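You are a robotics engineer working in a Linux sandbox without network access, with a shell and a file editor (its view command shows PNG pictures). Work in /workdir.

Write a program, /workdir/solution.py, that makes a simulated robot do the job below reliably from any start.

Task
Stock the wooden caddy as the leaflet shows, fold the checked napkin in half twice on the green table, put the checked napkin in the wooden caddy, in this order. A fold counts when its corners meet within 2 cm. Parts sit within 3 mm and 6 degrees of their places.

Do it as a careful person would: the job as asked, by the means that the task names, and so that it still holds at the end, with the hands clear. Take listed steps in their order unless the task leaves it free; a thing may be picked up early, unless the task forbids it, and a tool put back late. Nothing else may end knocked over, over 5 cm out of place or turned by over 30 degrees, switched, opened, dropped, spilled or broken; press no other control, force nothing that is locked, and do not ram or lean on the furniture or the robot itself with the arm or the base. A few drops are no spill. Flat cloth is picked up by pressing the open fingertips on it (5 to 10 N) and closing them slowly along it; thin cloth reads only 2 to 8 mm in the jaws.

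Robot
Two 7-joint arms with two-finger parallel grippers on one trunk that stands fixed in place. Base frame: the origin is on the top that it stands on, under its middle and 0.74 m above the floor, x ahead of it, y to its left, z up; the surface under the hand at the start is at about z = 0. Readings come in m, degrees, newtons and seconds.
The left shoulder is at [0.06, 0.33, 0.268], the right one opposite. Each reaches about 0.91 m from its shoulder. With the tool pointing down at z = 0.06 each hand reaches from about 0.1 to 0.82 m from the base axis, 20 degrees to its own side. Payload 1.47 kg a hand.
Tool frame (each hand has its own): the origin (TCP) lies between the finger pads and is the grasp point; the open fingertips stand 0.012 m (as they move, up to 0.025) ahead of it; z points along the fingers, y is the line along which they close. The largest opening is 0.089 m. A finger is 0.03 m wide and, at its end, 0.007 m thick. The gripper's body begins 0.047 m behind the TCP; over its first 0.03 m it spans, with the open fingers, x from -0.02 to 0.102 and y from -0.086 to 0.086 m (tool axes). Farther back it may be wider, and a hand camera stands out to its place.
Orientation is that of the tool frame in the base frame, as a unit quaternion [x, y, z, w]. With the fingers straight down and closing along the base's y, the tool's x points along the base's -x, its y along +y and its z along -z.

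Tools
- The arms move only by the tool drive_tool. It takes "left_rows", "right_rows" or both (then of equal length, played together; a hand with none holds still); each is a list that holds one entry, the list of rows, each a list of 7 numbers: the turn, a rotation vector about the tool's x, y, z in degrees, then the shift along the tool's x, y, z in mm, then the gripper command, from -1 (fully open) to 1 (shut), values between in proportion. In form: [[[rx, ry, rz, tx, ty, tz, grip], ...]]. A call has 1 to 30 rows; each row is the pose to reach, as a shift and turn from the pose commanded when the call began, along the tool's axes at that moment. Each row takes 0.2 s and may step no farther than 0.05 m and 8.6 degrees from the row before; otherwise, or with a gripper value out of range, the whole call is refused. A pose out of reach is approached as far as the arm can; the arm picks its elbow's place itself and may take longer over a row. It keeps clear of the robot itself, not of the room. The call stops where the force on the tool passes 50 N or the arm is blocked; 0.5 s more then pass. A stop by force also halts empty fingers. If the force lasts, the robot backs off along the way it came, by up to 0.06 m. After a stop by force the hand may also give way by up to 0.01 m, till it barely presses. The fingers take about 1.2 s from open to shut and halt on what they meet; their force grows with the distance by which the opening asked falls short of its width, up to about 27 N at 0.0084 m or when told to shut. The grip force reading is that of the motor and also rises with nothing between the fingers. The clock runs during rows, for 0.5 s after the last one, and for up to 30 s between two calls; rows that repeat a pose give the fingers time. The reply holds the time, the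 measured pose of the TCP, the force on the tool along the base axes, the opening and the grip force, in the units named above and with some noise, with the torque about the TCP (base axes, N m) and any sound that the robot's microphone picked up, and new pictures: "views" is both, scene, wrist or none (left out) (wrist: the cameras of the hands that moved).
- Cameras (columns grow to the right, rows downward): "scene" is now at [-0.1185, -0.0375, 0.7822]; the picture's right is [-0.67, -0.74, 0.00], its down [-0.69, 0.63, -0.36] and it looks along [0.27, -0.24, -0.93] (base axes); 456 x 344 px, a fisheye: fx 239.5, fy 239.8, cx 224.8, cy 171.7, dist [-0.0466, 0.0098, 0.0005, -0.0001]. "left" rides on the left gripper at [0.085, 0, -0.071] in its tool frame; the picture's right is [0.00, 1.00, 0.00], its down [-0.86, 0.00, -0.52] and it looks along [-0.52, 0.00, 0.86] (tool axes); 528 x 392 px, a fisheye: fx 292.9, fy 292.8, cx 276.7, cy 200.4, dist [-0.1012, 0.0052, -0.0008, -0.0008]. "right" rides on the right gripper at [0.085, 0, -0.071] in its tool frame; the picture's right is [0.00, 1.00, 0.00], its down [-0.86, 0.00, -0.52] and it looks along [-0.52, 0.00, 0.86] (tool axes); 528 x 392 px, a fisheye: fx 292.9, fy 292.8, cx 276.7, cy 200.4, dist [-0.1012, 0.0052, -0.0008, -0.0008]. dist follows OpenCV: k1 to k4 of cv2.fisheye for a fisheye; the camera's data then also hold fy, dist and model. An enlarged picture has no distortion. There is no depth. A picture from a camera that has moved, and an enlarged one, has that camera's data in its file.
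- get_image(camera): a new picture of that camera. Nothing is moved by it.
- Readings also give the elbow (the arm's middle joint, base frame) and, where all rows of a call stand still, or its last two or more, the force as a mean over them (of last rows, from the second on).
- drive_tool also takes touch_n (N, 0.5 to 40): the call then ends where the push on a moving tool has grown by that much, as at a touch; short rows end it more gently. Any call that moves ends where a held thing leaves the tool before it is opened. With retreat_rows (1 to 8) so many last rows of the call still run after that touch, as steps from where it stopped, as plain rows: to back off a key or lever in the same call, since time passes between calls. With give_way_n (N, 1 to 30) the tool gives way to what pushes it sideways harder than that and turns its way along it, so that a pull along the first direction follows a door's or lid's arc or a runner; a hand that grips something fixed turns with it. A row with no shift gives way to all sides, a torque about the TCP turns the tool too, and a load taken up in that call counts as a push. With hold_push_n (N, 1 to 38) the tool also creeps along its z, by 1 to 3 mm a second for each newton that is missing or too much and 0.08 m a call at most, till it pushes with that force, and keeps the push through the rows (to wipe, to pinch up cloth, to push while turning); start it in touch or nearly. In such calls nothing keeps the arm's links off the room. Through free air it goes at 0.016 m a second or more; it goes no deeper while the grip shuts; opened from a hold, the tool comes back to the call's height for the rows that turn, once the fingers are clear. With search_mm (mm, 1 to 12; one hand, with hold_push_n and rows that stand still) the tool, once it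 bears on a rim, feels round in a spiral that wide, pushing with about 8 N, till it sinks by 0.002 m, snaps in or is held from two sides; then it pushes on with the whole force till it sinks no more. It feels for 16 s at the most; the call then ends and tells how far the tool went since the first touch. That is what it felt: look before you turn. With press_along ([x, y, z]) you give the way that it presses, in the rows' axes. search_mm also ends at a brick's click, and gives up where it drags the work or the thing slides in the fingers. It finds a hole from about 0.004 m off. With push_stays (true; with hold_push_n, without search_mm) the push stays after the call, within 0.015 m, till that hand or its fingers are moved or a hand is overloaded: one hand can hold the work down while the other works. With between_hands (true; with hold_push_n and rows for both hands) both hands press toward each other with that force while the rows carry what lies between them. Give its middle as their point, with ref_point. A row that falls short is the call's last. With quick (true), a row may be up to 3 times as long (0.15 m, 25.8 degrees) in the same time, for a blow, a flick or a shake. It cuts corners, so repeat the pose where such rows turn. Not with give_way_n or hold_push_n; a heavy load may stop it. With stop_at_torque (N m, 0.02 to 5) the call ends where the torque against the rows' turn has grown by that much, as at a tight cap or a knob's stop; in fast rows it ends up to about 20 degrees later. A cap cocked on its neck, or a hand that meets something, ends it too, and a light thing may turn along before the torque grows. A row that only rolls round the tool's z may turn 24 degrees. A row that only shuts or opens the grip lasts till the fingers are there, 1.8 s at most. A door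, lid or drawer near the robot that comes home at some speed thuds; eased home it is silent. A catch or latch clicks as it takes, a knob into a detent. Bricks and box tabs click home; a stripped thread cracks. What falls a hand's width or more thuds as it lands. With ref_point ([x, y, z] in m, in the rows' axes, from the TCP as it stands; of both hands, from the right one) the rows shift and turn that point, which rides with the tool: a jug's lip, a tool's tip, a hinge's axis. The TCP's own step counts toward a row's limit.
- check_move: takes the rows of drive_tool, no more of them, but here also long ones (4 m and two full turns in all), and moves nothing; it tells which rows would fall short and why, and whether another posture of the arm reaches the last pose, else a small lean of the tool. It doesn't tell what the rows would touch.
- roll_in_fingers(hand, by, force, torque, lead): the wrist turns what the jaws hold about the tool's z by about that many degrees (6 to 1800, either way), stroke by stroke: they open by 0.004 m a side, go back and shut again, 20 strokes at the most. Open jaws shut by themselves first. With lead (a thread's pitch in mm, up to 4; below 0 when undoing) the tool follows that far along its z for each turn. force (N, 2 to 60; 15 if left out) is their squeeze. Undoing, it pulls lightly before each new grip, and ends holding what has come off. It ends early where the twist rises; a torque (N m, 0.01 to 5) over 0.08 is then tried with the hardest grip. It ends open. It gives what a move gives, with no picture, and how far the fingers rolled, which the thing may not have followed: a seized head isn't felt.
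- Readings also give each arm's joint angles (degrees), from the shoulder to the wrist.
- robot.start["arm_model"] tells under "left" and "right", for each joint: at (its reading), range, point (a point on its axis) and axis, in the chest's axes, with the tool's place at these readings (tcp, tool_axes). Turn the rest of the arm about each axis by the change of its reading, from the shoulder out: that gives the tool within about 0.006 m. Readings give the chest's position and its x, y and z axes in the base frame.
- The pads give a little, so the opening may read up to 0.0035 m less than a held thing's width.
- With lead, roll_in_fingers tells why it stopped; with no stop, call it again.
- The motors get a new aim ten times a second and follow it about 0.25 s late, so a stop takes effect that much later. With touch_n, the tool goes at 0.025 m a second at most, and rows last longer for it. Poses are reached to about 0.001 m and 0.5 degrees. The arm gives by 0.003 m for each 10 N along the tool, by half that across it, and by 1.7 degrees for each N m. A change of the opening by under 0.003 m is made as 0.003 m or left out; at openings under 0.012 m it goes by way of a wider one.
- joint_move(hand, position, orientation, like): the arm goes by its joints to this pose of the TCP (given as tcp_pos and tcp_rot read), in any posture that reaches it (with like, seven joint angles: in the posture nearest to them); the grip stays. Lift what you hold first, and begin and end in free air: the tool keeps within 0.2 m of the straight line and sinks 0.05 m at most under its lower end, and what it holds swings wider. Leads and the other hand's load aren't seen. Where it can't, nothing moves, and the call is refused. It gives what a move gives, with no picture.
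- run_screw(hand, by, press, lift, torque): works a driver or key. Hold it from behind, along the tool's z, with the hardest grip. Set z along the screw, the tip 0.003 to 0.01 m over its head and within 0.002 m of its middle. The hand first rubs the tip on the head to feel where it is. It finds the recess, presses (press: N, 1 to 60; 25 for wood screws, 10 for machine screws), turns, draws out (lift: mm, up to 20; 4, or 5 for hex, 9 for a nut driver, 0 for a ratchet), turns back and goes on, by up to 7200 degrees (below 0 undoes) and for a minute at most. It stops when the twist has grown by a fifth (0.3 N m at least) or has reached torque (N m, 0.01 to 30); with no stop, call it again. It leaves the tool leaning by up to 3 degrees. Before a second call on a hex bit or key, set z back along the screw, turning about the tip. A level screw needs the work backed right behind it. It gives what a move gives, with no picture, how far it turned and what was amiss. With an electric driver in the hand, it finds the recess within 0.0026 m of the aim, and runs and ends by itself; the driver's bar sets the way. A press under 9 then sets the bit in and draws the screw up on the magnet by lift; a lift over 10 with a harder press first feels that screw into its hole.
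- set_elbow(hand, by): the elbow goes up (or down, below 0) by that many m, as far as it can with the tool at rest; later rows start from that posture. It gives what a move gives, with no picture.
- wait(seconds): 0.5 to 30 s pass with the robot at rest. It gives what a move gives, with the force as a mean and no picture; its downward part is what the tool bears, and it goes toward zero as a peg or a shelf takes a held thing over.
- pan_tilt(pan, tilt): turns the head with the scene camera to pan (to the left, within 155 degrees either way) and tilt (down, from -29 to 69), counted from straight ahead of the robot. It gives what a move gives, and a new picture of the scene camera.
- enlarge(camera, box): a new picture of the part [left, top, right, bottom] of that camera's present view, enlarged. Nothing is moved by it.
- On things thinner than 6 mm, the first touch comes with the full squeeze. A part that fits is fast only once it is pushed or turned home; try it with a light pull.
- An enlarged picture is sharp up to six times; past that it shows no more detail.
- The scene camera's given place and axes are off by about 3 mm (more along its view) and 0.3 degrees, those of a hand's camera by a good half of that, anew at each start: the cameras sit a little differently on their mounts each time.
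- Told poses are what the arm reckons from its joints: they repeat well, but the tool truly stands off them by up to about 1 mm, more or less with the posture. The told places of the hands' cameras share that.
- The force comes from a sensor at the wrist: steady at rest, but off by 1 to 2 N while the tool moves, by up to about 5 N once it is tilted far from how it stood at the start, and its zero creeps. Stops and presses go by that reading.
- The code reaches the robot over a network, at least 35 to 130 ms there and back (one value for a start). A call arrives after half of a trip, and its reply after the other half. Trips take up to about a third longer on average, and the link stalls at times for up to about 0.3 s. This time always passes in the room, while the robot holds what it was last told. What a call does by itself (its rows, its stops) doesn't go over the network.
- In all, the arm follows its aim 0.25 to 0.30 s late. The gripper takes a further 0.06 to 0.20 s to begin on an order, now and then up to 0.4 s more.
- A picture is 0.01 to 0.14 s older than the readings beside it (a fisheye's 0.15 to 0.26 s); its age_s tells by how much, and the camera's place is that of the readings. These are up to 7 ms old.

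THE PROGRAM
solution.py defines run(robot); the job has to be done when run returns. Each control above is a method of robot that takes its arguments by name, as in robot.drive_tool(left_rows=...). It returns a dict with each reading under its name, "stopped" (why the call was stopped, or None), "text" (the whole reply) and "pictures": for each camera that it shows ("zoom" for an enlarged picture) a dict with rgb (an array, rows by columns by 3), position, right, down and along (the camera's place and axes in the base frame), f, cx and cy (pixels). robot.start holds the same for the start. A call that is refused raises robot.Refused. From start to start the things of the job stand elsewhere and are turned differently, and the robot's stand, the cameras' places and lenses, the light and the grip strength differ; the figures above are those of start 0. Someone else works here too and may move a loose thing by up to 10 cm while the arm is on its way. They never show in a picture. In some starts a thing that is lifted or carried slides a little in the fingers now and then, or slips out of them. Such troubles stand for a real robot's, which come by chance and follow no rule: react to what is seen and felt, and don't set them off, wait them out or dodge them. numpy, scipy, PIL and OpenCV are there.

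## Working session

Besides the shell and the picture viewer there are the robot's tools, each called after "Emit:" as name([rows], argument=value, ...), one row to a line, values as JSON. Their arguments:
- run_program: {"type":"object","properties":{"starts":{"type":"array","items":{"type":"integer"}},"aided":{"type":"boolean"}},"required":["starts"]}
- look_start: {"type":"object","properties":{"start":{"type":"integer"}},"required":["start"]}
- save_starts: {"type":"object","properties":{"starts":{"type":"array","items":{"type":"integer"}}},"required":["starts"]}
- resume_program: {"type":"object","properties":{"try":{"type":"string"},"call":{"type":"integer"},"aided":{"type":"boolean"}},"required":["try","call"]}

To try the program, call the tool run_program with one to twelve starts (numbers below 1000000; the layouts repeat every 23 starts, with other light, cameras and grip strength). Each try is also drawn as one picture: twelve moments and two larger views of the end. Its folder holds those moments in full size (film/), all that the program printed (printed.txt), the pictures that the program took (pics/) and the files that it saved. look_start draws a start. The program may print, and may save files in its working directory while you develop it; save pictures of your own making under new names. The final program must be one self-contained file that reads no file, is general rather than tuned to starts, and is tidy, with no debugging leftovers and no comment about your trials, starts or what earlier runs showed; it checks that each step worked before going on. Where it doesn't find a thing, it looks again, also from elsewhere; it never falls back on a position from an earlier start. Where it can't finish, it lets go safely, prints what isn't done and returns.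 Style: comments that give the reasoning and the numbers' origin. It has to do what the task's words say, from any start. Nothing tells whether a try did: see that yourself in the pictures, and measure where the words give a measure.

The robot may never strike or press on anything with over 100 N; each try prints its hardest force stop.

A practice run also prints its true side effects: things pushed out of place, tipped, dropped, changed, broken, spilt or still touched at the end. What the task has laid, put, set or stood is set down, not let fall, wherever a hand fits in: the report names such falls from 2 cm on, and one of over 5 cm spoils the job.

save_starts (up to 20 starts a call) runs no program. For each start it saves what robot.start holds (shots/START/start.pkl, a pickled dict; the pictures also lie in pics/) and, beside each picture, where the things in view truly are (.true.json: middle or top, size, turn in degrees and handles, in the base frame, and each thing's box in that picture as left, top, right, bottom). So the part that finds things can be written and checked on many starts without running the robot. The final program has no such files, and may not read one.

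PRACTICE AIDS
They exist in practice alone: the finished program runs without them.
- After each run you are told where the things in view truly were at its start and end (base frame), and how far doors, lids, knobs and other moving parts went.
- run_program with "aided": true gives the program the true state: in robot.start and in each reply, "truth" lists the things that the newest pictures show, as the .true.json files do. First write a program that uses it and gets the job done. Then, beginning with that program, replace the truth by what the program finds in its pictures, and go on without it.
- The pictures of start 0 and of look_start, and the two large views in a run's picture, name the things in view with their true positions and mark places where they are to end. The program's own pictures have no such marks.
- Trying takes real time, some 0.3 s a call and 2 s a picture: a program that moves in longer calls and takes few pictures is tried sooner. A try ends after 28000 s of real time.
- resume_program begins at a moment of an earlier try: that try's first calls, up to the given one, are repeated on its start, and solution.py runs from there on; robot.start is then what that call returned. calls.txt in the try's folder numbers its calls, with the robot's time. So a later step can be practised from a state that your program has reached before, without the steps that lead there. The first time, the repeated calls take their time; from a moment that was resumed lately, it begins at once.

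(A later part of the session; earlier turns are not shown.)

Emit:
run_program(starts=[216,217,218,219,220,221,222,223,224,225,226,227])

```text
start 216: the program ran to its end; ended at 539 s after 326 calls; force stops 0; side effects: none; picture: runs/144_start216/film.png
truly, at the start (base frame, m): white shaker middle [0.717, -0.297, 0.048], turned 135.0 degrees; black shaker middle [0.674, -0.419, 0.048], turned 135.0 degrees; red sauce bottle middle [0.552, -0.462, 0.055], turned 135.0 degrees; green sauce bottle middle [0.729, -0.364, 0.055], turned 135.0 degrees; orange sauce bottle middle [0.607, -0.407, 0.055], turned 135.0 degrees; ranch bottle middle [0.662, -0.352, 0.055], turned 135.0 degrees; lime juice bottle middle [0.619, -0.474, 0.055], turned 135.0 degrees; checked napkin middle [0.194, 0.027, 0.014], its own corners [[0.247, 0.031, 0.001], [0.231, -0.055, 0.004], [0.12, -0.092, 0.001], [0.168, 0.155, 0.001]], 35% lying open; green table top [0.214, -0.26, 0.0], turned 135.0 degrees; wooden caddy top [0.508, -0.227, 0.006], turned 135.0 degrees; table caddy leaflet middle [0.329, -0.606, 0.133], turned 120.0 degrees; wooden caddy middle [0.486, -0.249, 0.015], turned 135.0 degrees; bottle board middle [0.654, -0.399, 0.004], turned 135.0 degrees
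truly, at the end (base frame, m): white shaker middle [0.479, -0.426, 0.048], turned 135.0 degrees; black shaker middle [0.451, -0.398, 0.048], turned 134.0 degrees; red sauce bottle middle [0.422, -0.369, 0.055], turned 135.0 degrees; green sauce bottle middle [0.393, -0.342, 0.055], turned 135.0 degrees; orange sauce bottle middle [0.365, -0.314, 0.055], turned 135.0 degrees; ranch bottle middle [0.336, -0.285, 0.055], turned 130.0 degrees; lime juice bottle middle [0.309, -0.257, 0.055], turned -57.0 degrees; checked napkin middle [0.495, -0.225, 0.01], its own corners [[0.385, -0.221, 0.008], [0.386, -0.216, 0.008], [0.381, -0.221, 0.007], [0.386, -0.221, 0.009]], 25% lying open; green table top [0.214, -0.26, 0.0], turned 135.0 degrees; wooden caddy top [0.507, -0.228, 0.006], turned 135.0 degrees; wooden caddy middle [0.485, -0.25, 0.015], turned 135.0 degrees; bottle board middle [0.654, -0.399, 0.004], turned 135.0 degrees; table caddy leaflet middle [0.329, -0.606, 0.133], turned 120.0 degrees; soup bowl middle [0.368, 0.679, 0.194], turned -135.0 degrees
Done: the caddy is stocked, and the napkin lies in it, folded twice.
search short@71 search search STOP stopped in row 4 (right hand): the held thing left the tool; the comma Rlime0.13 
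 L lime 0.91 -766,156 54  
 L lime 1.00 -766,153 54  
 L lime 0.95 -464,248 -136  cr(0.34 0.80) cr(0.20 0.40) cl(0.19 0.57) cl(0.19 0.58) lw2.3[15,9:0.9] cr(0.17 0.37) rw2.1[11,4:1.0] snag 0.91 D284 f( 0.40 4,-9) f( 0.28 2,1) P(351,168 0.92) el( 0.11 11,-3) er( 0.13 5,1) lw3.7[26,4:0.9] rw4.4[-10,-3:2.0] over 0.00 el( 0.26 5,-20) er( 0.30 3,3) t( 0.40 g2,-3) stray 12.8 el( 0.28 7,-19) er( 0.24 3,1) t( 0.40 g2,-1) stray 11.6 el( 0.29 5,-20) er( 0.23 -1,-2) t( 0.37 g6,2) stray 10.1 el( 0.28 4,-19) er( 0.22 -2,-3) t( 0.38 g6,2) stray 9.3 W(291,314) tray [2.8, -1.5, 0.0] 0.3 P(170,178 0.92) rw4.8[-4:2.5] W(291,315) tray [0.0, 1.3, 0.0] -0.0 room [6.9, -4.5, 6.0] [43. 23.] [0.165 0.172] elb-336@189 real 1289

start 217: the program ran to its end; ended at 436 s after 274 calls; force stops 0; side effects: none; picture: runs/144_start217/film.png
truly, at the start (base frame, m): white shaker middle [0.717, -0.297, 0.048], turned 135.0 degrees; black shaker middle [0.674, -0.419, 0.048], turned 135.0 degrees; red sauce bottle middle [0.552, -0.462, 0.055], turned 135.0 degrees; green sauce bottle middle [0.729, -0.364, 0.055], turned 135.0 degrees; orange sauce bottle middle [0.607, -0.407, 0.055], turned 135.0 degrees; ranch bottle middle [0.662, -0.352, 0.055], turned 135.0 degrees; lime juice bottle middle [0.619, -0.474, 0.055], turned 135.0 degrees; checked napkin middle [0.194, 0.027, 0.014], its own corners [[0.247, 0.031, 0.001], [0.231, -0.055, 0.004], [0.12, -0.092, 0.001], [0.168, 0.155, 0.001]], 35% lying open; green table top [0.214, -0.26, 0.0], turned 135.0 degrees; wooden caddy top [0.508, -0.227, 0.006], turned 135.0 degrees; table caddy leaflet middle [0.297, -0.539, 0.133], turned 148.0 degrees; wooden caddy middle [0.486, -0.249, 0.015], turned 135.0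 degrees; bottle board middle [0.654, -0.399, 0.004], turned 135.0 degrees
truly, at the end (base frame, m): white shaker middle [0.479, -0.426, 0.048], turned 135.0 degrees; black shaker middle [0.451, -0.397, 0.048], turned 134.0 degrees; red sauce bottle middle [0.422, -0.369, 0.055], turned 134.0 degrees; green sauce bottle middle [0.394, -0.341, 0.055], turned 135.0 degrees; orange sauce bottle middle [0.367, -0.312, 0.055], turned 135.0 degrees; ranch bottle middle [0.337, -0.285, 0.055], turned 135.0 degrees; lime juice bottle middle [0.309, -0.256, 0.055], turned 135.0 degrees; checked napkin middle [0.503, -0.23, 0.013], its own corners [[0.401, -0.206, 0.008], [0.401, -0.207, 0.007], [0.393, -0.218, 0.007], [0.399, -0.208, 0.009]], 22% lying open; green table top [0.214, -0.26, 0.0], turned 135.0 degrees; wooden caddy top [0.508, -0.227, 0.006], turned 135.0 degrees; wooden caddy middle [0.486, -0.249, 0.015], turned 135.0 degrees; bottle board middle [0.654, -0.399, 0.004], turned 135.0 degrees; table caddy leaflet middle [0.297, -0.539, 0.133], turned 148.0 degrees; soup bowl middle [0.368, 0.679, 0.194], turned -135.0 degrees
Done: the caddy is stocked, and the napkin lies in it, folded twice.
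search short@71 cr(0.34 0.78) cr(0.20 0.42) cl(0.22 0.60) cl(0.22 0.61) lw2.5[13,-2:0.9] cr(0.21 0.39) rw2.5[11,4:1.0] snag 0.80 D283 f( 0.43 3,-9) f( 0.27 2,0) P(348,168 0.92) el( 0.13 7,-0) er( 0.12 7,-0) lw3.9[13,13,5,-2:0.9] rw4.8[-6,-11,-13,8:2.4] over 0.00 el( 0.20 3,-14) er( 0.34 1,10) t( 0.39 g3,-10) stray 13.4 el( 0.19 4,-15) er( 0.25 0,5) t( 0.40 g3,-5) stray 10.2 el( 0.20 2,-14) er( 0.24 -2,6) t( 0.38 g5,-6) stray 10.2 el( 0.21 3,-11) er( 0.24 -0,8) t( 0.38 g4,-8) stray 9.6 W(290,314) tray [0.7, -1.5, 0.0] 0.2 P(171,175 0.90) rw3.9[18,-16,-3:2.4] W(290,314) tray [-0.7, -0.1, 0.0] -0.0 room [4.4, -3.6, 6.0] [45. 24.] [0.166 0.165] elb-329@134 real 1170

start 218: the program ran to its end; ended at 413 s after 261 calls; force stops 0; side effects: none; picture: runs/144_start218/film.png
truly, at the start (base frame, m): white shaker middle [0.717, -0.297, 0.048], turned 135.0 degrees; black shaker middle [0.674, -0.419, 0.048], turned 135.0 degrees; red sauce bottle middle [0.552, -0.462, 0.055], turned 135.0 degrees; green sauce bottle middle [0.729, -0.364, 0.055], turned 135.0 degrees; orange sauce bottle middle [0.607, -0.407, 0.055], turned 135.0 degrees; ranch bottle middle [0.662, -0.352, 0.055], turned 135.0 degrees; lime juice bottle middle [0.619, -0.474, 0.055], turned 135.0 degrees; checked napkin middle [0.194, 0.027, 0.014], its own corners [[0.247, 0.031, 0.001], [0.231, -0.055, 0.004], [0.12, -0.092, 0.001], [0.168, 0.155, 0.001]], 35% lying open; green table top [0.214, -0.26, 0.0], turned 135.0 degrees; wooden caddy top [0.508, -0.227, 0.006], turned 135.0 degrees; table caddy leaflet middle [0.293, -0.552, 0.133], turned 147.0 degrees; wooden caddy middle [0.486, -0.249, 0.015], turned 135.0 degrees; bottle board middle [0.654, -0.399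, 0.004], turned 135.0 degrees
truly, at the end (base frame, m): white shaker middle [0.479, -0.425, 0.048], turned 135.0 degrees; black shaker middle [0.451, -0.397, 0.048], turned 135.0 degrees; red sauce bottle middle [0.422, -0.369, 0.055], turned 135.0 degrees; green sauce bottle middle [0.395, -0.341, 0.055], turned 135.0 degrees; orange sauce bottle middle [0.366, -0.313, 0.055], turned 135.0 degrees; ranch bottle middle [0.337, -0.284, 0.055], turned 135.0 degrees; lime juice bottle middle [0.309, -0.255, 0.055], turned 135.0 degrees; checked napkin middle [0.499, -0.227, 0.01], its own corners [[0.389, -0.221, 0.008], [0.389, -0.218, 0.008], [0.385, -0.221, 0.007], [0.39, -0.22, 0.009]], 25% lying open; green table top [0.214, -0.26, 0.0], turned 135.0 degrees; wooden caddy top [0.508, -0.227, 0.006], turned 135.0 degrees; wooden caddy middle [0.486, -0.249, 0.015], turned 135.0 degrees; bottle board middle [0.654, -0.399, 0.004], turned 135.0 degrees; table caddy leaflet middle [0.293, -0.552, 0.133], turned 147.0 degrees; soup bowl middle [0.368, 0.679, 0.194], turned -135.0 degrees
Done: the caddy is stocked, and the napkin lies in it, folded twice.
short@70 cr(0.30 0.77) cr(0.17 0.41) cl(0.21 0.57) cl(0.20 0.58) lw2.4[13,-0:0.9] cr(0.19 0.39) rw2.4[8:1.3] snag 0.84 D287 f( 0.39 7,1) f( 0.27 4,1) P(349,168 0.93) el( 0.12 7,-1) er( 0.09 7,0) lw3.6[7,8:1.7] rw4.8[-12,2:2.1] over 0.00 el( 0.25 -1,-11) er( 0.24 -1,4) t( 0.36 g6,-7) stray 10.4 el( 0.24 -0,-11) er( 0.20 -1,5) t( 0.35 g5,-6) stray 8.3 el( 0.24 -0,-13) er( 0.18 -3,2) t( 0.35 g7,-3) stray 6.8 W(290,314) tray [0.7, -1.3, 0.0] 0.4 P(170,175 0.93) rw4.8[0:2.5] W(290,311) tray [-0.7, -1.5, 0.0] -0.6 room [3.2, -2.1, 6.0] [47. 25.] [0.165 0.169] elb-340@133 real 1110

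start 219: the program ran to its end; ended at 452 s after 286 calls; force stops 0; side effects: none; picture: runs/144_start219/film.png
truly, at the start (base frame, m): white shaker middle [0.717, -0.297, 0.048], turned 135.0 degrees; black shaker middle [0.674, -0.419, 0.048], turned 135.0 degrees; red sauce bottle middle [0.552, -0.462, 0.055], turned 135.0 degrees; green sauce bottle middle [0.729, -0.364, 0.055], turned 135.0 degrees; orange sauce bottle middle [0.607, -0.407, 0.055], turned 135.0 degrees; ranch bottle middle [0.662, -0.352, 0.055], turned 135.0 degrees; lime juice bottle middle [0.619, -0.474, 0.055], turned 135.0 degrees; checked napkin middle [0.194, 0.027, 0.014], its own corners [[0.247, 0.031, 0.001], [0.231, -0.056, 0.004], [0.12, -0.092, 0.001], [0.168, 0.155, 0.001]], 35% lying open; green table top [0.214, -0.26, 0.0], turned 135.0 degrees; wooden caddy top [0.508, -0.227, 0.006], turned 135.0 degrees; table caddy leaflet middle [0.359, -0.606, 0.133], turned 116.0 degrees; wooden caddy middle [0.486, -0.249, 0.015], turned 135.0 degrees; bottle board middle [0.654, -0.4, 0.004], turned 135.0 degrees
truly, at the end (base frame, m): white shaker middle [0.478, -0.425, 0.048], turned 135.0 degrees; black shaker middle [0.45, -0.398, 0.048], turned 129.0 degrees; red sauce bottle middle [0.421, -0.369, 0.055], turned 135.0 degrees; green sauce bottle middle [0.392, -0.341, 0.055], turned 130.0 degrees; orange sauce bottle middle [0.364, -0.313, 0.055], turned 135.0 degrees; ranch bottle middle [0.335, -0.285, 0.055], turned 135.0 degrees; lime juice bottle middle [0.307, -0.258, 0.055], turned 133.0 degrees; checked napkin middle [0.494, -0.226, 0.01], its own corners [[0.385, -0.224, 0.008], [0.386, -0.22, 0.008], [0.381, -0.224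, 0.007], [0.384, -0.225, 0.009]], 25% lying open; green table top [0.214, -0.26, 0.0], turned 135.0 degrees; wooden caddy top [0.505, -0.227, 0.006], turned 135.0 degrees; wooden caddy middle [0.483, -0.249, 0.015], turned 135.0 degrees; bottle board middle [0.654, -0.4, 0.004], turned 135.0 degrees; table caddy leaflet middle [0.359, -0.606, 0.133], turned 116.0 degrees; soup bowl middle [0.368, 0.679, 0.194], turned -135.0 degrees
Done: the caddy is stocked, and the napkin lies in it, folded twice.
STOP stopped in row 4 (right hand): the held thing left the tool; the comma short@80 STOP stopped in row 4 (right hand): the held thing left the tool; the comma short@90 search cr(0.29 0.70) cr(0.20 0.34) cl(0.23 0.60) cl(0.24 0.62) lw2.3[20,5:0.7] cr(0.19 0.33) rw2.3[12,10,-12,-14,9:1.4] snag 0.80 D284 f( 0.39 -1,-4) f( 0.27 1,1) P(351,168 0.93) el( 0.13 8,1) er( 0.13 7,-1) lw3.9[10,-2,1:1.4] rw4.4[1,-15,3:2.1] over 0.00 el( 0.29 -4,-14) er( 0.24 -1,1) t( 0.34 g6,-5) stray 11.6 el( 0.24 -2,-15) er( 0.20 -2,2) t( 0.33 g6,-4) stray 8.6 el( 0.26 2,-15) er( 0.19 -0,1) t( 0.34 g5,-2) stray 7.6 W(290,318) tray [2.5, -3.9, 0.0] 0.8 P(171,175 0.90) rw5.3[8:2.5] W(290,314) tray [-0.8, 0.6, 0.0] -0.2 room [6.3, -3.9, 6.0] [45. 26.] [0.165 0.169] elb-327@200 real 1162

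start 220: the program ran to its end; ended at 675 s after 409 calls; force stops 0; side effects: none; picture: runs/144_start220/film.png
truly, at the start (base frame, m): white shaker middle [0.717, -0.297, 0.048], turned 135.0 degrees; black shaker middle [0.674, -0.419, 0.048], turned 135.0 degrees; red sauce bottle middle [0.552, -0.462, 0.055], turned 135.0 degrees; green sauce bottle middle [0.729, -0.364, 0.055], turned 135.0 degrees; orange sauce bottle middle [0.607, -0.407, 0.055], turned 135.0 degrees; ranch bottle middle [0.662, -0.352, 0.055], turned 135.0 degrees; lime juice bottle middle [0.619, -0.474, 0.055], turned 135.0 degrees; checked napkin middle [0.194, 0.027, 0.014], its own corners [[0.247, 0.031, 0.001], [0.231, -0.055, 0.004], [0.12, -0.092, 0.001], [0.168, 0.155, 0.001]], 35% lying open; green table top [0.214, -0.26, 0.0], turned 135.0 degrees; wooden caddy top [0.508, -0.227, 0.006], turned 135.0 degrees; table caddy leaflet middle [0.33, -0.631, 0.133], turned 139.0 degrees; wooden caddy middle [0.486, -0.249, 0.015], turned 135.0 degrees; bottle board middle [0.654, -0.399, 0.004], turned 135.0 degrees
truly, at the end (base frame, m): white shaker middle [0.475, -0.427, 0.048], turned 135.0 degrees; black shaker middle [0.447, -0.399, 0.048], turned 133.0 degrees; red sauce bottle middle [0.418, -0.371, 0.055], turned 135.0 degrees; green sauce bottle middle [0.391, -0.342, 0.055], turned 134.0 degrees; orange sauce bottle middle [0.362, -0.313, 0.055], turned 134.0 degrees; ranch bottle middle [0.334, -0.286, 0.055], turned 134.0 degrees; lime juice bottle middle [0.306, -0.257, 0.055], turned 135.0 degrees; checked napkin middle [0.499, -0.237, 0.01], its own corners [[0.389, -0.228, 0.008], [0.39, -0.222, 0.007], [0.387, -0.227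, 0.007], [0.39, -0.231, 0.009]], 25% lying open; green table top [0.214, -0.26, 0.0], turned 135.0 degrees; wooden caddy top [0.505, -0.229, 0.006], turned 135.0 degrees; wooden caddy middle [0.483, -0.251, 0.015], turned 135.0 degrees; bottle board middle [0.654, -0.399, 0.004], turned 135.0 degrees; table caddy leaflet middle [0.33, -0.631, 0.133], turned 139.0 degrees
Done: the caddy is stocked, and the napkin lies in it, folded twice.
search search short@72 cr(0.34 0.78) cr(0.21 0.43) cl(0.23 0.69) cl(0.24 0.70) lw2.4[11,-9:1.0] cr(0.20 0.38) rw1.9[19,0:0.7] snag 0.00 cr(0.29 0.62) rw2.4[7:1.3] snag 0.00 cr(0.49 1.01) rw2.4[7:1.3] D279 f( 0.32 -29,6) f( 1.42 5,33) f( 0.34 -28,7) f( 1.40 11,32) AFRESH the napkin doesn't hang flat from the fingers cr(0.83 1.68) AFRESH the napkin's corner isn't where I saw it cr(0.84 1.67) AFRESH the napkin's corner isn't where I saw it cr(0.41 0.70) cl(0.65 0.70) cl(0.33 0.34) cl(0.36 0.36) lw2.4[-0:1.3] cr(0.38 0.53) rw2.4[8:1.3] snag 0.57 D285 f( 0.31 6,1) f( 0.33 -1,-3) P(340,169 0.93) el( 0.14 3,-1) er( 0.16 0,-2) lw3.5[12,-2,-2:1.3] rw4.3[-3,-14,4:2.1] over 0.00 el( 0.30 -2,-28) er( 0.27 4,7) t( 0.44 g4,-2) stray 9.1 el( 0.30 -13,4) er( 0.27 8,13) t( 0.44 g-1,-9) stray 8.9 el( 0.31 -16,1) er( 0.26 4,10) t( 0.35 g5,-37) stray 35.7 el( 0.31 -16,2) er( 0.25 4,10) t( 0.45 g3,-6) stray 8.4 W(289,313) tray [-0.8, -0.7, 0.0] 0.2 P(170,174 0.92) rw4.9[8:2.5] W(288,313) tray [1.4, -0.1, 0.0] 0.3 room [-4.0, -5.8, 6.0] [47. 21.] [0.167 0.173] elb-361@207 real 1771

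start 221: the program ran to its end; ended at 418 s after 267 calls; force stops 0; side effects: none; picture: runs/144_start221/film.png
truly, at the start (base frame, m): white shaker middle [0.717, -0.297, 0.048], turned 135.0 degrees; black shaker middle [0.674, -0.419, 0.048], turned 135.0 degrees; red sauce bottle middle [0.552, -0.462, 0.055], turned 135.0 degrees; green sauce bottle middle [0.729, -0.364, 0.055], turned 135.0 degrees; orange sauce bottle middle [0.607, -0.407, 0.055], turned 135.0 degrees; ranch bottle middle [0.662, -0.352, 0.055], turned 135.0 degrees; lime juice bottle middle [0.619, -0.474, 0.055], turned 135.0 degrees; checked napkin middle [0.194, 0.027, 0.014], its own corners [[0.247, 0.031, 0.001], [0.231, -0.055, 0.004], [0.12, -0.092, 0.001], [0.168, 0.155, 0.001]], 35% lying open; green table top [0.214, -0.26, 0.0], turned 135.0 degrees; wooden caddy top [0.508, -0.227, 0.006], turned 135.0 degrees; table caddy leaflet middle [0.286, -0.662, 0.133], turned 147.0 degrees; wooden caddy middle [0.486, -0.249, 0.015], turned 135.0 degrees; bottle board middle [0.654, -0.399, 0.004], turned 135.0 degrees
truly, at the end (base frame, m): white shaker middle [0.478, -0.426, 0.048], turned 136.0 degrees; black shaker middle [0.451, -0.398, 0.048], turned 136.0 degrees; red sauce bottle middle [0.423, -0.37, 0.055], turned 135.0 degrees; green sauce bottle middle [0.394, -0.341, 0.055], turned 135.0 degrees; orange sauce bottle middle [0.366, -0.313, 0.055], turned 134.0 degrees; ranch bottle middle [0.337, -0.285, 0.055], turned 135.0 degrees; lime juice bottle middle [0.31, -0.256, 0.055], turned 135.0 degrees; checked napkin middle [0.501, -0.231, 0.013], its own corners [[0.396, -0.226, 0.008], [0.397, -0.221, 0.008], [0.392, -0.222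, 0.007], [0.395, -0.227, 0.009]], 22% lying open; green table top [0.214, -0.26, 0.0], turned 135.0 degrees; wooden caddy top [0.508, -0.229, 0.006], turned 135.0 degrees; wooden caddy middle [0.486, -0.25, 0.015], turned 135.0 degrees; bottle board middle [0.654, -0.399, 0.004], turned 135.0 degrees; soup bowl middle [0.368, 0.679, 0.194], turned -135.0 degrees
Done: the caddy is stocked, and the napkin lies in it, folded twice.
search search short@72 cr(0.31 0.77) cr(0.19 0.42) cl(0.23 0.68) cl(0.24 0.70) lw2.1[1:1.3] cr(0.18 0.35) rw2.3[16,-15,-1:1.3] snag 0.81 D283 f( 0.40 4,-2) f( 0.27 6,-2) P(351,168 0.92) el( 0.14 8,-2) er( 0.10 4,0) lw4.8[12,12,-2,-13,5:1.4] rw6.0[-3,-6,-10,3,6:2.0] over 0.00 el( 0.25 -4,-23) er( 0.33 -8,-16) t( 0.38 g4,-2) stray 14.0 el( 0.25 -2,-20) er( 0.25 1,1) t( 0.39 g3,-1) stray 10.6 el( 0.28 -3,-18) er( 0.24 2,2) t( 0.38 g3,-1) stray 10.0 W(290,314) tray [2.1, -1.5, 0.0] 0.3 P(172,177 0.90) rw6.4[17,-3:2.0] W(290,314) tray [0.7, -0.1, 0.0] -0.0 room [1.4, -5.6, 6.0] [51. 25.] [0.164 0.169] elb-329@135 real 1099

start 222: the program ran to its end; ended at 537 s after 328 calls; force stops 0; side effects: none; picture: runs/144_start222/film.png
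truly, at the start (base frame, m): white shaker middle [0.717, -0.297, 0.048], turned 135.0 degrees; black shaker middle [0.674, -0.419, 0.048], turned 135.0 degrees; red sauce bottle middle [0.552, -0.462, 0.055], turned 135.0 degrees; green sauce bottle middle [0.729, -0.364, 0.055], turned 135.0 degrees; orange sauce bottle middle [0.607, -0.407, 0.055], turned 135.0 degrees; ranch bottle middle [0.662, -0.352, 0.055], turned 135.0 degrees; lime juice bottle middle [0.619, -0.474, 0.055], turned 135.0 degrees; checked napkin middle [0.194, 0.027, 0.014], its own corners [[0.247, 0.031, 0.001], [0.231, -0.055, 0.004], [0.12, -0.092, 0.001], [0.168, 0.155, 0.001]], 35% lying open; green table top [0.214, -0.26, 0.0], turned 135.0 degrees; wooden caddy top [0.508, -0.227, 0.006], turned 135.0 degrees; table caddy leaflet middle [0.321, -0.571, 0.133], turned 128.0 degrees; wooden caddy middle [0.486, -0.249, 0.015], turned 135.0 degrees; bottle board middle [0.654, -0.399, 0.004], turned 135.0 degrees
truly, at the end (base frame, m): white shaker middle [0.475, -0.427, 0.048], turned 134.0 degrees; black shaker middle [0.446, -0.397, 0.048], turned 134.0 degrees; red sauce bottle middle [0.419, -0.369, 0.055], turned 135.0 degrees; green sauce bottle middle [0.391, -0.341, 0.055], turned 134.0 degrees; orange sauce bottle middle [0.363, -0.312, 0.055], turned 135.0 degrees; ranch bottle middle [0.336, -0.284, 0.055], turned 136.0 degrees; lime juice bottle middle [0.307, -0.254, 0.055], turned 135.0 degrees; checked napkin middle [0.493, -0.227, 0.01], its own corners [[0.384, -0.225, 0.008], [0.386, -0.218, 0.007], [0.382, -0.223, 0.007], [0.385, -0.225, 0.009]], 24% lying open; green table top [0.214, -0.26, 0.0], turned 135.0 degrees; wooden caddy top [0.506, -0.228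, 0.006], turned 134.0 degrees; wooden caddy middle [0.484, -0.25, 0.015], turned 134.0 degrees; bottle board middle [0.654, -0.399, 0.004], turned 135.0 degrees; table caddy leaflet middle [0.321, -0.571, 0.133], turned 128.0 degrees; soup bowl middle [0.368, 0.679, 0.194], turned -135.0 degrees
Done: the caddy is stocked, and the napkin lies in it, folded twice.
search short@71 cr(0.29 0.72) cr(0.19 0.38) cl(0.20 0.57) cl(0.20 0.58) lw2.4[16,12,-19,-1:1.0] cr(0.19 0.38) rw2.4[8:1.3] snag 0.88 D285 f( 0.44 6,-6) f( 0.27 3,2) P(348,169 0.93) el( 0.13 10,-2) er( 0.15 8,-2) lw4.0[21,-2,2:1.1] rw12.0[-8,-10,3:2.0] over 0.28 el( 0.15 -1,1) er( 0.14 5,5) lw5.2[20,1:1.1] rw12.8[-16,2:2.2] over 0.00 el( 0.19 -1,4) er( 0.14 5,5) lw4.0[22,-3,7:1.0] rw11.6[-9,-11,-9:2.0] over 0.04 AFRESH I can't pinch both layers at the end of the strip P(346,169 0.93) el( 0.21 3,-7) er( 0.16 8,2) lw4.8[-0,19,-4:1.1] rw11.6[-13,-7,-3:2.1] over 0.00 el( 0.16 0,4) er( 0.15 4,4) lw4.0[21,3:1.1] rw2.8[-10,-9:2.0] over 0.00 el( 0.18 6,-3) er( 0.14 5,3) LEANT@290 lw10.8[28,7:0.9] rw3.6[-10,-6:2.0] over 0.00 el( 0.29 10,-13) er( 0.18 -3,-4) t( 0.35 g8,3) stray 7.4 el( 0.31 10,-12) er( 0.17 -4,-4) t( 0.33 g8,4) stray 6.1 W(290,314) tray [-0.5, -1.9, 0.0] 0.1 P(172,175 0.90) rw4.4[-1:2.5] W(290,314) tray [2.1, -0.1, 0.0] 0.6 room [6.3, -4.8, 6.0] [46. 26.] [0.165 0.171] elb-327@182 real 1382

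start 223: the program ran to its end; ended at 390 s after 256 calls; force stops 0; side effects: none; picture: runs/144_start223/film.png
truly, at the start (base frame, m): white shaker middle [0.717, -0.297, 0.048], turned 135.0 degrees; black shaker middle [0.674, -0.419, 0.048], turned 135.0 degrees; red sauce bottle middle [0.552, -0.462, 0.055], turned 135.0 degrees; green sauce bottle middle [0.729, -0.364, 0.055], turned 135.0 degrees; orange sauce bottle middle [0.607, -0.407, 0.055], turned 135.0 degrees; ranch bottle middle [0.662, -0.352, 0.055], turned 135.0 degrees; lime juice bottle middle [0.619, -0.474, 0.055], turned 135.0 degrees; checked napkin middle [0.194, 0.027, 0.014], its own corners [[0.247, 0.031, 0.001], [0.231, -0.055, 0.004], [0.12, -0.092, 0.001], [0.168, 0.155, 0.001]], 35% lying open; green table top [0.214, -0.26, 0.0], turned 135.0 degrees; wooden caddy top [0.508, -0.227, 0.006], turned 135.0 degrees; table caddy leaflet middle [0.292, -0.649, 0.133], turned 134.0 degrees; wooden caddy middle [0.486, -0.249, 0.015], turned 135.0 degrees; bottle board middle [0.654, -0.399, 0.004], turned 135.0 degrees
truly, at the end (base frame, m): white shaker middle [0.479, -0.425, 0.048], turned 135.0 degrees; black shaker middle [0.45, -0.398, 0.048], turned 134.0 degrees; red sauce bottle middle [0.423, -0.368, 0.055], turned 134.0 degrees; green sauce bottle middle [0.394, -0.341, 0.055], turned 135.0 degrees; orange sauce bottle middle [0.365, -0.313, 0.055], turned 135.0 degrees; ranch bottle middle [0.337, -0.284, 0.055], turned 135.0 degrees; lime juice bottle middle [0.309, -0.255, 0.055], turned 135.0 degrees; checked napkin middle [0.497, -0.226, 0.01], its own corners [[0.387, -0.221, 0.008], [0.387, -0.218, 0.007], [0.384, -0.223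, 0.007], [0.388, -0.221, 0.009]], 24% lying open; green table top [0.214, -0.26, 0.0], turned 135.0 degrees; wooden caddy top [0.508, -0.227, 0.006], turned 135.0 degrees; wooden caddy middle [0.486, -0.249, 0.015], turned 135.0 degrees; bottle board middle [0.654, -0.399, 0.004], turned 135.0 degrees; soup bowl middle [0.368, 0.679, 0.194], turned -135.0 degrees
Done: the caddy is stocked, and the napkin lies in it, folded twice.
short@70 search search search cr(0.32 0.81) cr(0.20 0.43) cl(0.18 0.55) cl(0.17 0.54) lw2.4[-3:1.3] cr(0.20 0.39) rw2.1[13,-6:0.9] snag 0.85 D285 f( 0.36 4,-0) f( 0.27 0,4) P(346,167 0.93) el( 0.12 10,0) er( 0.10 8,-1) lw4.6[8,6:1.7] rw4.6[-17,-3:2.2] over 0.00 el( 0.26 -0,-14) er( 0.24 -2,3) t( 0.37 g5,-4) stray 9.9 el( 0.23 6,-14) er( 0.18 0,3) t( 0.36 g4,-3) stray 6.5 W(290,313) tray [-0.7, -1.5, 0.0] -0.1 P(169,174 0.92) rw4.9[6:2.5] W(290,311) tray [-0.7, -0.1, 0.0] 0.0 room [8.7, -4.4, 6.0] [44. 28.] [0.165 0.168] elb-338@136 real 1013

start 224: the program ran to its end; ended at 443 s after 265 calls; force stops 0; side effects: none; picture: runs/144_start224/film.png
truly, at the start (base frame, m): white shaker middle [0.717, -0.297, 0.048], turned 135.0 degrees; black shaker middle [0.674, -0.419, 0.048], turned 135.0 degrees; red sauce bottle middle [0.552, -0.462, 0.055], turned 135.0 degrees; green sauce bottle middle [0.729, -0.364, 0.055], turned 135.0 degrees; orange sauce bottle middle [0.607, -0.407, 0.055], turned 135.0 degrees; ranch bottle middle [0.662, -0.352, 0.055], turned 135.0 degrees; lime juice bottle middle [0.619, -0.474, 0.055], turned 135.0 degrees; checked napkin middle [0.194, 0.027, 0.014], its own corners [[0.247, 0.031, 0.001], [0.231, -0.055, 0.004], [0.12, -0.092, 0.001], [0.168, 0.155, 0.001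]], 35% lying open; green table top [0.214, -0.26, 0.0], turned 135.0 degrees; wooden caddy top [0.508, -0.227, 0.006], turned 135.0 degrees; table caddy leaflet middle [0.272, -0.558, 0.133], turned 147.0 degrees; wooden caddy middle [0.486, -0.249, 0.015], turned 135.0 degrees
truly, at the end (base frame, m): white shaker middle [0.477, -0.425, 0.048], turned 135.0 degrees; black shaker middle [0.449, -0.396, 0.048], turned 135.0 degrees; red sauce bottle middle [0.421, -0.368, 0.055], turned 135.0 degrees; green sauce bottle middle [0.392, -0.339, 0.055], turned 135.0 degrees; orange sauce bottle middle [0.364, -0.311, 0.055], turned 135.0 degrees; ranch bottle middle [0.336, -0.284, 0.055], turned 136.0 degrees; lime juice bottle middle [0.308, -0.254, 0.055], turned 135.0 degrees; checked napkin middle [0.504, -0.227, 0.013], its own corners [[0.396, -0.226, 0.008], [0.398, -0.225, 0.008], [0.394, -0.229, 0.007], [0.397, -0.226, 0.01]], 21% lying open; green table top [0.214, -0.26, 0.0], turned 135.0 degrees; wooden caddy top [0.507, -0.227, 0.006], turned 135.0 degrees; wooden caddy middle [0.485, -0.248, 0.015], turned 135.0 degrees; bottle board middle [0.654, -0.399, 0.004], turned 135.0 degrees; table caddy leaflet middle [0.272, -0.558, 0.133], turned 147.0 degrees; soup bowl middle [0.368, 0.679, 0.194], turned -135.0 degrees
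Done: the caddy is stocked, and the napkin lies in it, folded twice.
short@70 search search search search cr(0.34 0.80) cr(0.21 0.42) cl(0.21 0.58) cl(0.22 0.59) lw2.4[1:1.3] cr(0.22 0.37) rw2.4[-2:1.3] snag 0.83 D284 f( 0.40 4,-4) f( 0.30 2,4) P(343,168 0.93) el( 0.13 7,-5) er( 0.13 3,-2) lw3.5[26,4,-7:0.9] rw4.8[-14,-13,-2:2.5] over 0.00 el( 0.27 3,-15) er( 0.31 5,2) t( 0.39 g-1,-5) stray 13.0 el( 0.22 5,-15) er( 0.26 5,4) t( 0.39 g-1,-4) stray 10.4 el( 0.22 4,-15) er( 0.22 2,2) t( 0.38 g2,-3) stray 9.4 W(290,312) tray [-0.2, -2.0, 0.0] -0.1 P(170,175 0.90) rw6.4[14,7:2.1] W(289,312) tray [0.5, -0.6, 0.0] 0.0 room [0.3, -0.5, 6.0] [51. 29.] [0.161 0.167] elb-331@199 real 1105

start 225: the program ran to its end; ended at 417 s after 271 calls; force stops 0; side effects: none; picture: runs/144_start225/film.png
truly, at the start (base frame, m): white shaker middle [0.717, -0.297, 0.048], turned 135.0 degrees; black shaker middle [0.674, -0.419, 0.048], turned 135.0 degrees; red sauce bottle middle [0.552, -0.462, 0.055], turned 135.0 degrees; green sauce bottle middle [0.729, -0.364, 0.055], turned 135.0 degrees; orange sauce bottle middle [0.607, -0.407, 0.055], turned 135.0 degrees; ranch bottle middle [0.662, -0.352, 0.055], turned 135.0 degrees; lime juice bottle middle [0.619, -0.474, 0.055], turned 135.0 degrees; checked napkin middle [0.194, 0.027, 0.014], its own corners [[0.247, 0.031, 0.001], [0.231, -0.055, 0.004], [0.12, -0.092, 0.001], [0.168, 0.155, 0.001]], 35% lying open; green table top [0.214, -0.26, 0.0], turned 135.0 degrees; wooden caddy top [0.508, -0.227, 0.006], turned 135.0 degrees; table caddy leaflet middle [0.284, -0.571, 0.133], turned 121.0 degrees; wooden caddy middle [0.486, -0.249, 0.015], turned 135.0 degrees; bottle board middle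 [0.654, -0.399, 0.004], turned 135.0 degrees
truly, at the end (base frame, m): white shaker middle [0.479, -0.426, 0.048], turned 134.0 degrees; black shaker middle [0.451, -0.398, 0.048], turned 133.0 degrees; red sauce bottle middle [0.422, -0.369, 0.055], turned 134.0 degrees; green sauce bottle middle [0.395, -0.34, 0.055], turned 135.0 degrees; orange sauce bottle middle [0.366, -0.312, 0.055], turned 132.0 degrees; ranch bottle middle [0.337, -0.285, 0.055], turned 135.0 degrees; lime juice bottle middle [0.309, -0.255, 0.055], turned 129.0 degrees; checked napkin middle [0.496, -0.227, 0.01], its own corners [[0.388, -0.222, 0.008], [0.387, -0.219, 0.008], [0.381, -0.221, 0.007], [0.387, -0.222, 0.009]], 25% lying open; green table top [0.214, -0.26, 0.0], turned 135.0 degrees; wooden caddy top [0.508, -0.227, 0.006], turned 135.0 degrees; wooden caddy middle [0.486, -0.249, 0.015], turned 135.0 degrees; bottle board middle [0.654, -0.399, 0.004], turned 135.0 degrees; table caddy leaflet middle [0.284, -0.571, 0.133], turned 121.0 degrees; soup bowl middle [0.368, 0.679, 0.194], turned -135.0 degrees
Done: the caddy is stocked, and the napkin lies in it, folded twice.
short@70 STOP stopped in row 4 (right hand): the held thing left the tool; the comma cr(0.31 0.78) cr(0.20 0.38) cl(0.22 0.66) cl(0.22 0.63) lw2.0[22,-1:0.7] cr(0.21 0.38) rw2.3[27,-8:0.5] snag 0.83 D285 f( 0.42 4,-6) f( 0.26 -0,3) P(343,168 0.93) el( 0.14 8,0) er( 0.13 6,-2) lw4.0[23,6:1.0] rw5.2[-23,0:2.4] over 0.00 el( 0.30 10,-26) er( 0.29 1,5) t( 0.37 g3,-5) stray 16.1 el( 0.20 3,-19) er( 0.28 -2,5) t( 0.38 g6,-5) stray 11.7 el( 0.22 2,-19) er( 0.24 -3,2) t( 0.39 g6,-3) stray 9.9 W(290,313) tray [0.7, 0.0, 0.0] 0.0 P(170,176 0.90) rw5.9[-0:2.5] W(288,313) tray [1.4, -0.1, 0.0] 0.6 room [3.9,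 -4.3, 6.0] [43. 21.] [0.167 0.171] elb-339@143 real 1077

start 226: the program ran to its end; ended at 428 s after 269 calls; force stops 0; side effects: none; picture: runs/144_start226/film.png
truly, at the start (base frame, m): white shaker middle [0.717, -0.297, 0.048], turned 135.0 degrees; black shaker middle [0.674, -0.419, 0.048], turned 135.0 degrees; red sauce bottle middle [0.552, -0.462, 0.055], turned 135.0 degrees; green sauce bottle middle [0.729, -0.364, 0.055], turned 135.0 degrees; orange sauce bottle middle [0.607, -0.407, 0.055], turned 135.0 degrees; ranch bottle middle [0.662, -0.352, 0.055], turned 135.0 degrees; lime juice bottle middle [0.619, -0.474, 0.055], turned 135.0 degrees; checked napkin middle [0.194, 0.027, 0.014], its own corners [[0.247, 0.031, 0.001], [0.231, -0.055, 0.004], [0.12, -0.092, 0.001], [0.168, 0.155, 0.001]], 35% lying open; green table top [0.214, -0.26, 0.0], turned 135.0 degrees; wooden caddy top [0.508, -0.227, 0.006], turned 135.0 degrees; wooden caddy middle [0.486, -0.249, 0.015], turned 135.0 degrees; table caddy leaflet middle [0.3, -0.642, 0.133], turned 149.0 degrees; bottle board middle [0.654, -0.399, 0.004], turned 135.0 degrees
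truly, at the end (base frame, m): white shaker middle [0.48, -0.426, 0.048], turned 135.0 degrees; black shaker middle [0.452, -0.397, 0.048], turned 136.0 degrees; red sauce bottle middle [0.423, -0.368, 0.055], turned 135.0 degrees; green sauce bottle middle [0.394, -0.341, 0.055], turned 135.0 degrees; orange sauce bottle middle [0.366, -0.312, 0.055], turned 135.0 degrees; ranch bottle middle [0.337, -0.284, 0.055], turned 135.0 degrees; lime juice bottle middle [0.31, -0.255, 0.055], turned 135.0 degrees; checked napkin middle [0.503, -0.223, 0.01], its own corners [[0.398, -0.203, 0.009], [0.396, -0.202, 0.008], [0.39, -0.208, 0.007], [0.397, -0.204, 0.01]], 25% lying open; green table top [0.214, -0.26, 0.0], turned 135.0 degrees; wooden caddy top [0.508, -0.227, 0.006], turned 135.0 degrees; wooden caddy middle [0.486, -0.249, 0.015], turned 135.0 degrees; bottle board middle [0.654, -0.399, 0.004], turned 135.0 degrees; soup bowl middle [0.368, 0.679, 0.194], turned -135.0 degrees
Done: the caddy is stocked, and the napkin lies in it, folded twice.
search short@71 cr(0.33 0.78) cr(0.20 0.42) cl(0.23 0.64) cl(0.23 0.66) lw2.0[16,3:0.8] cr(0.21 0.41) rw2.4[-3:1.3] snag 0.71 D283 f( 0.38 4,-3) f( 0.27 5,-0) P(347,167 0.93) el( 0.13 7,1) er( 0.09 5,-1) lw4.1[13,2:1.3] rw4.4[-24,6:2.4] over 0.00 el( 0.26 1,-18) er( 0.32 -9,-14) t( 0.38 g4,-4) stray 13.3 el( 0.19 5,-17) er( 0.24 -1,0) t( 0.38 g6,-2) stray 9.9 el( 0.21 5,-17) er( 0.23 -1,1) t( 0.37 g6,-1) stray 10.2 el( 0.22 3,-19) er( 0.23 -4,-2) t( 0.38 g8,1) stray 9.7 W(288,313) tray [-0.0, -1.5, 0.0] 0.0 P(170,176 0.93) rw5.3[1:2.5] W(288,313) tray [0.0, -0.1, 0.0] 0.0 room [4.7, 3.7, 6.0] [40. 16.] [0.166 0.171] elb-331@134 real 1103

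start 227: the program ran to its end; ended at 308 s after 172 calls; force stops 0; side effects: none; picture: runs/144_start227/film.png
truly, at the start (base frame, m): white shaker middle [0.717, -0.297, 0.048], turned 135.0 degrees; black shaker middle [0.674, -0.419, 0.048], turned 135.0 degrees; red sauce bottle middle [0.552, -0.462, 0.055], turned 135.0 degrees; green sauce bottle middle [0.729, -0.364, 0.055], turned 135.0 degrees; orange sauce bottle middle [0.607, -0.407, 0.055], turned 135.0 degrees; ranch bottle middle [0.662, -0.352, 0.055], turned 135.0 degrees; lime juice bottle middle [0.619, -0.474, 0.055], turned 135.0 degrees; checked napkin middle [0.194, 0.027, 0.014], its own corners [[0.247, 0.031, 0.001], [0.231, -0.055, 0.004], [0.12, -0.092, 0.001], [0.168, 0.155, 0.001]], 35% lying open; green table top [0.214, -0.26, 0.0], turned 135.0 degrees; wooden caddy top [0.508, -0.227, 0.006], turned 135.0 degrees; table caddy leaflet middle [0.298, -0.626, 0.133], turned 128.0 degrees; wooden caddy middle [0.486, -0.249, 0.015], turned 135.0 degrees
truly, at the end (base frame, m): white shaker middle [0.675, -0.29, 0.015], turned -45.0 degrees; black shaker middle [0.675, -0.42, 0.048], turned 135.0 degrees; red sauce bottle middle [0.552, -0.462, 0.055], turned 135.0 degrees; green sauce bottle middle [0.529, -0.364, 0.053], turned 134.0 degrees; orange sauce bottle middle [0.607, -0.407, 0.055], turned 135.0 degrees; ranch bottle middle [0.644, -0.415, 0.023], turned 159.0 degrees; lime juice bottle middle [0.619, -0.475, 0.055], turned 135.0 degrees; checked napkin middle [0.194, 0.027, 0.014], its own corners [[0.247, 0.031, 0.001], [0.231, -0.055, 0.004], [0.12, -0.092, 0.001], [0.168, 0.155, 0.001]], 35% lying open; green table top [0.214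, -0.26, 0.0], turned 135.0 degrees; wooden caddy top [0.51, -0.228, 0.006], turned 135.0 degrees; bottle board middle [0.654, -0.4, 0.004], turned 135.0 degrees; wooden caddy middle [0.488, -0.25, 0.015], turned 135.0 degrees; soup bowl middle [0.368, 0.679, 0.194], turned -135.0 degrees
I have to stop: the salt has fallen over, and I can't stand it up. Not done: stocking the salt, stocking the pepper, stocking the hot sauce, stocking the mild sauce, stocking the smoky sauce, stocking the ranch, stocking the lime juice, folding the napkin, putting the napkin in the caddy.
STOP stopped in row 4 (right hand): the held thing left the tool; the comma Rsalt0.21 
 L salt 0.86 -679,278 -136  
 L salt 0.87 -677,278 -136  short@38 
 L salt 0.88 -678,279 -134  
 L salt 0.86 -679,278 -134  
 L salt 0.86 -678,278 -136  
 L salt 0.86 -678,278 -136  
 L salt 0.86 -680,278 -138  
 L salt 0.86 -679,278 -136  
 L salt 0.86 -681,278 -138  
 L salt 0.86 -680,279 -136  
 L salt 0.87 -681,279 -134  
 L salt 0.87 -681,278 -134  elb-265@13 real 450
```

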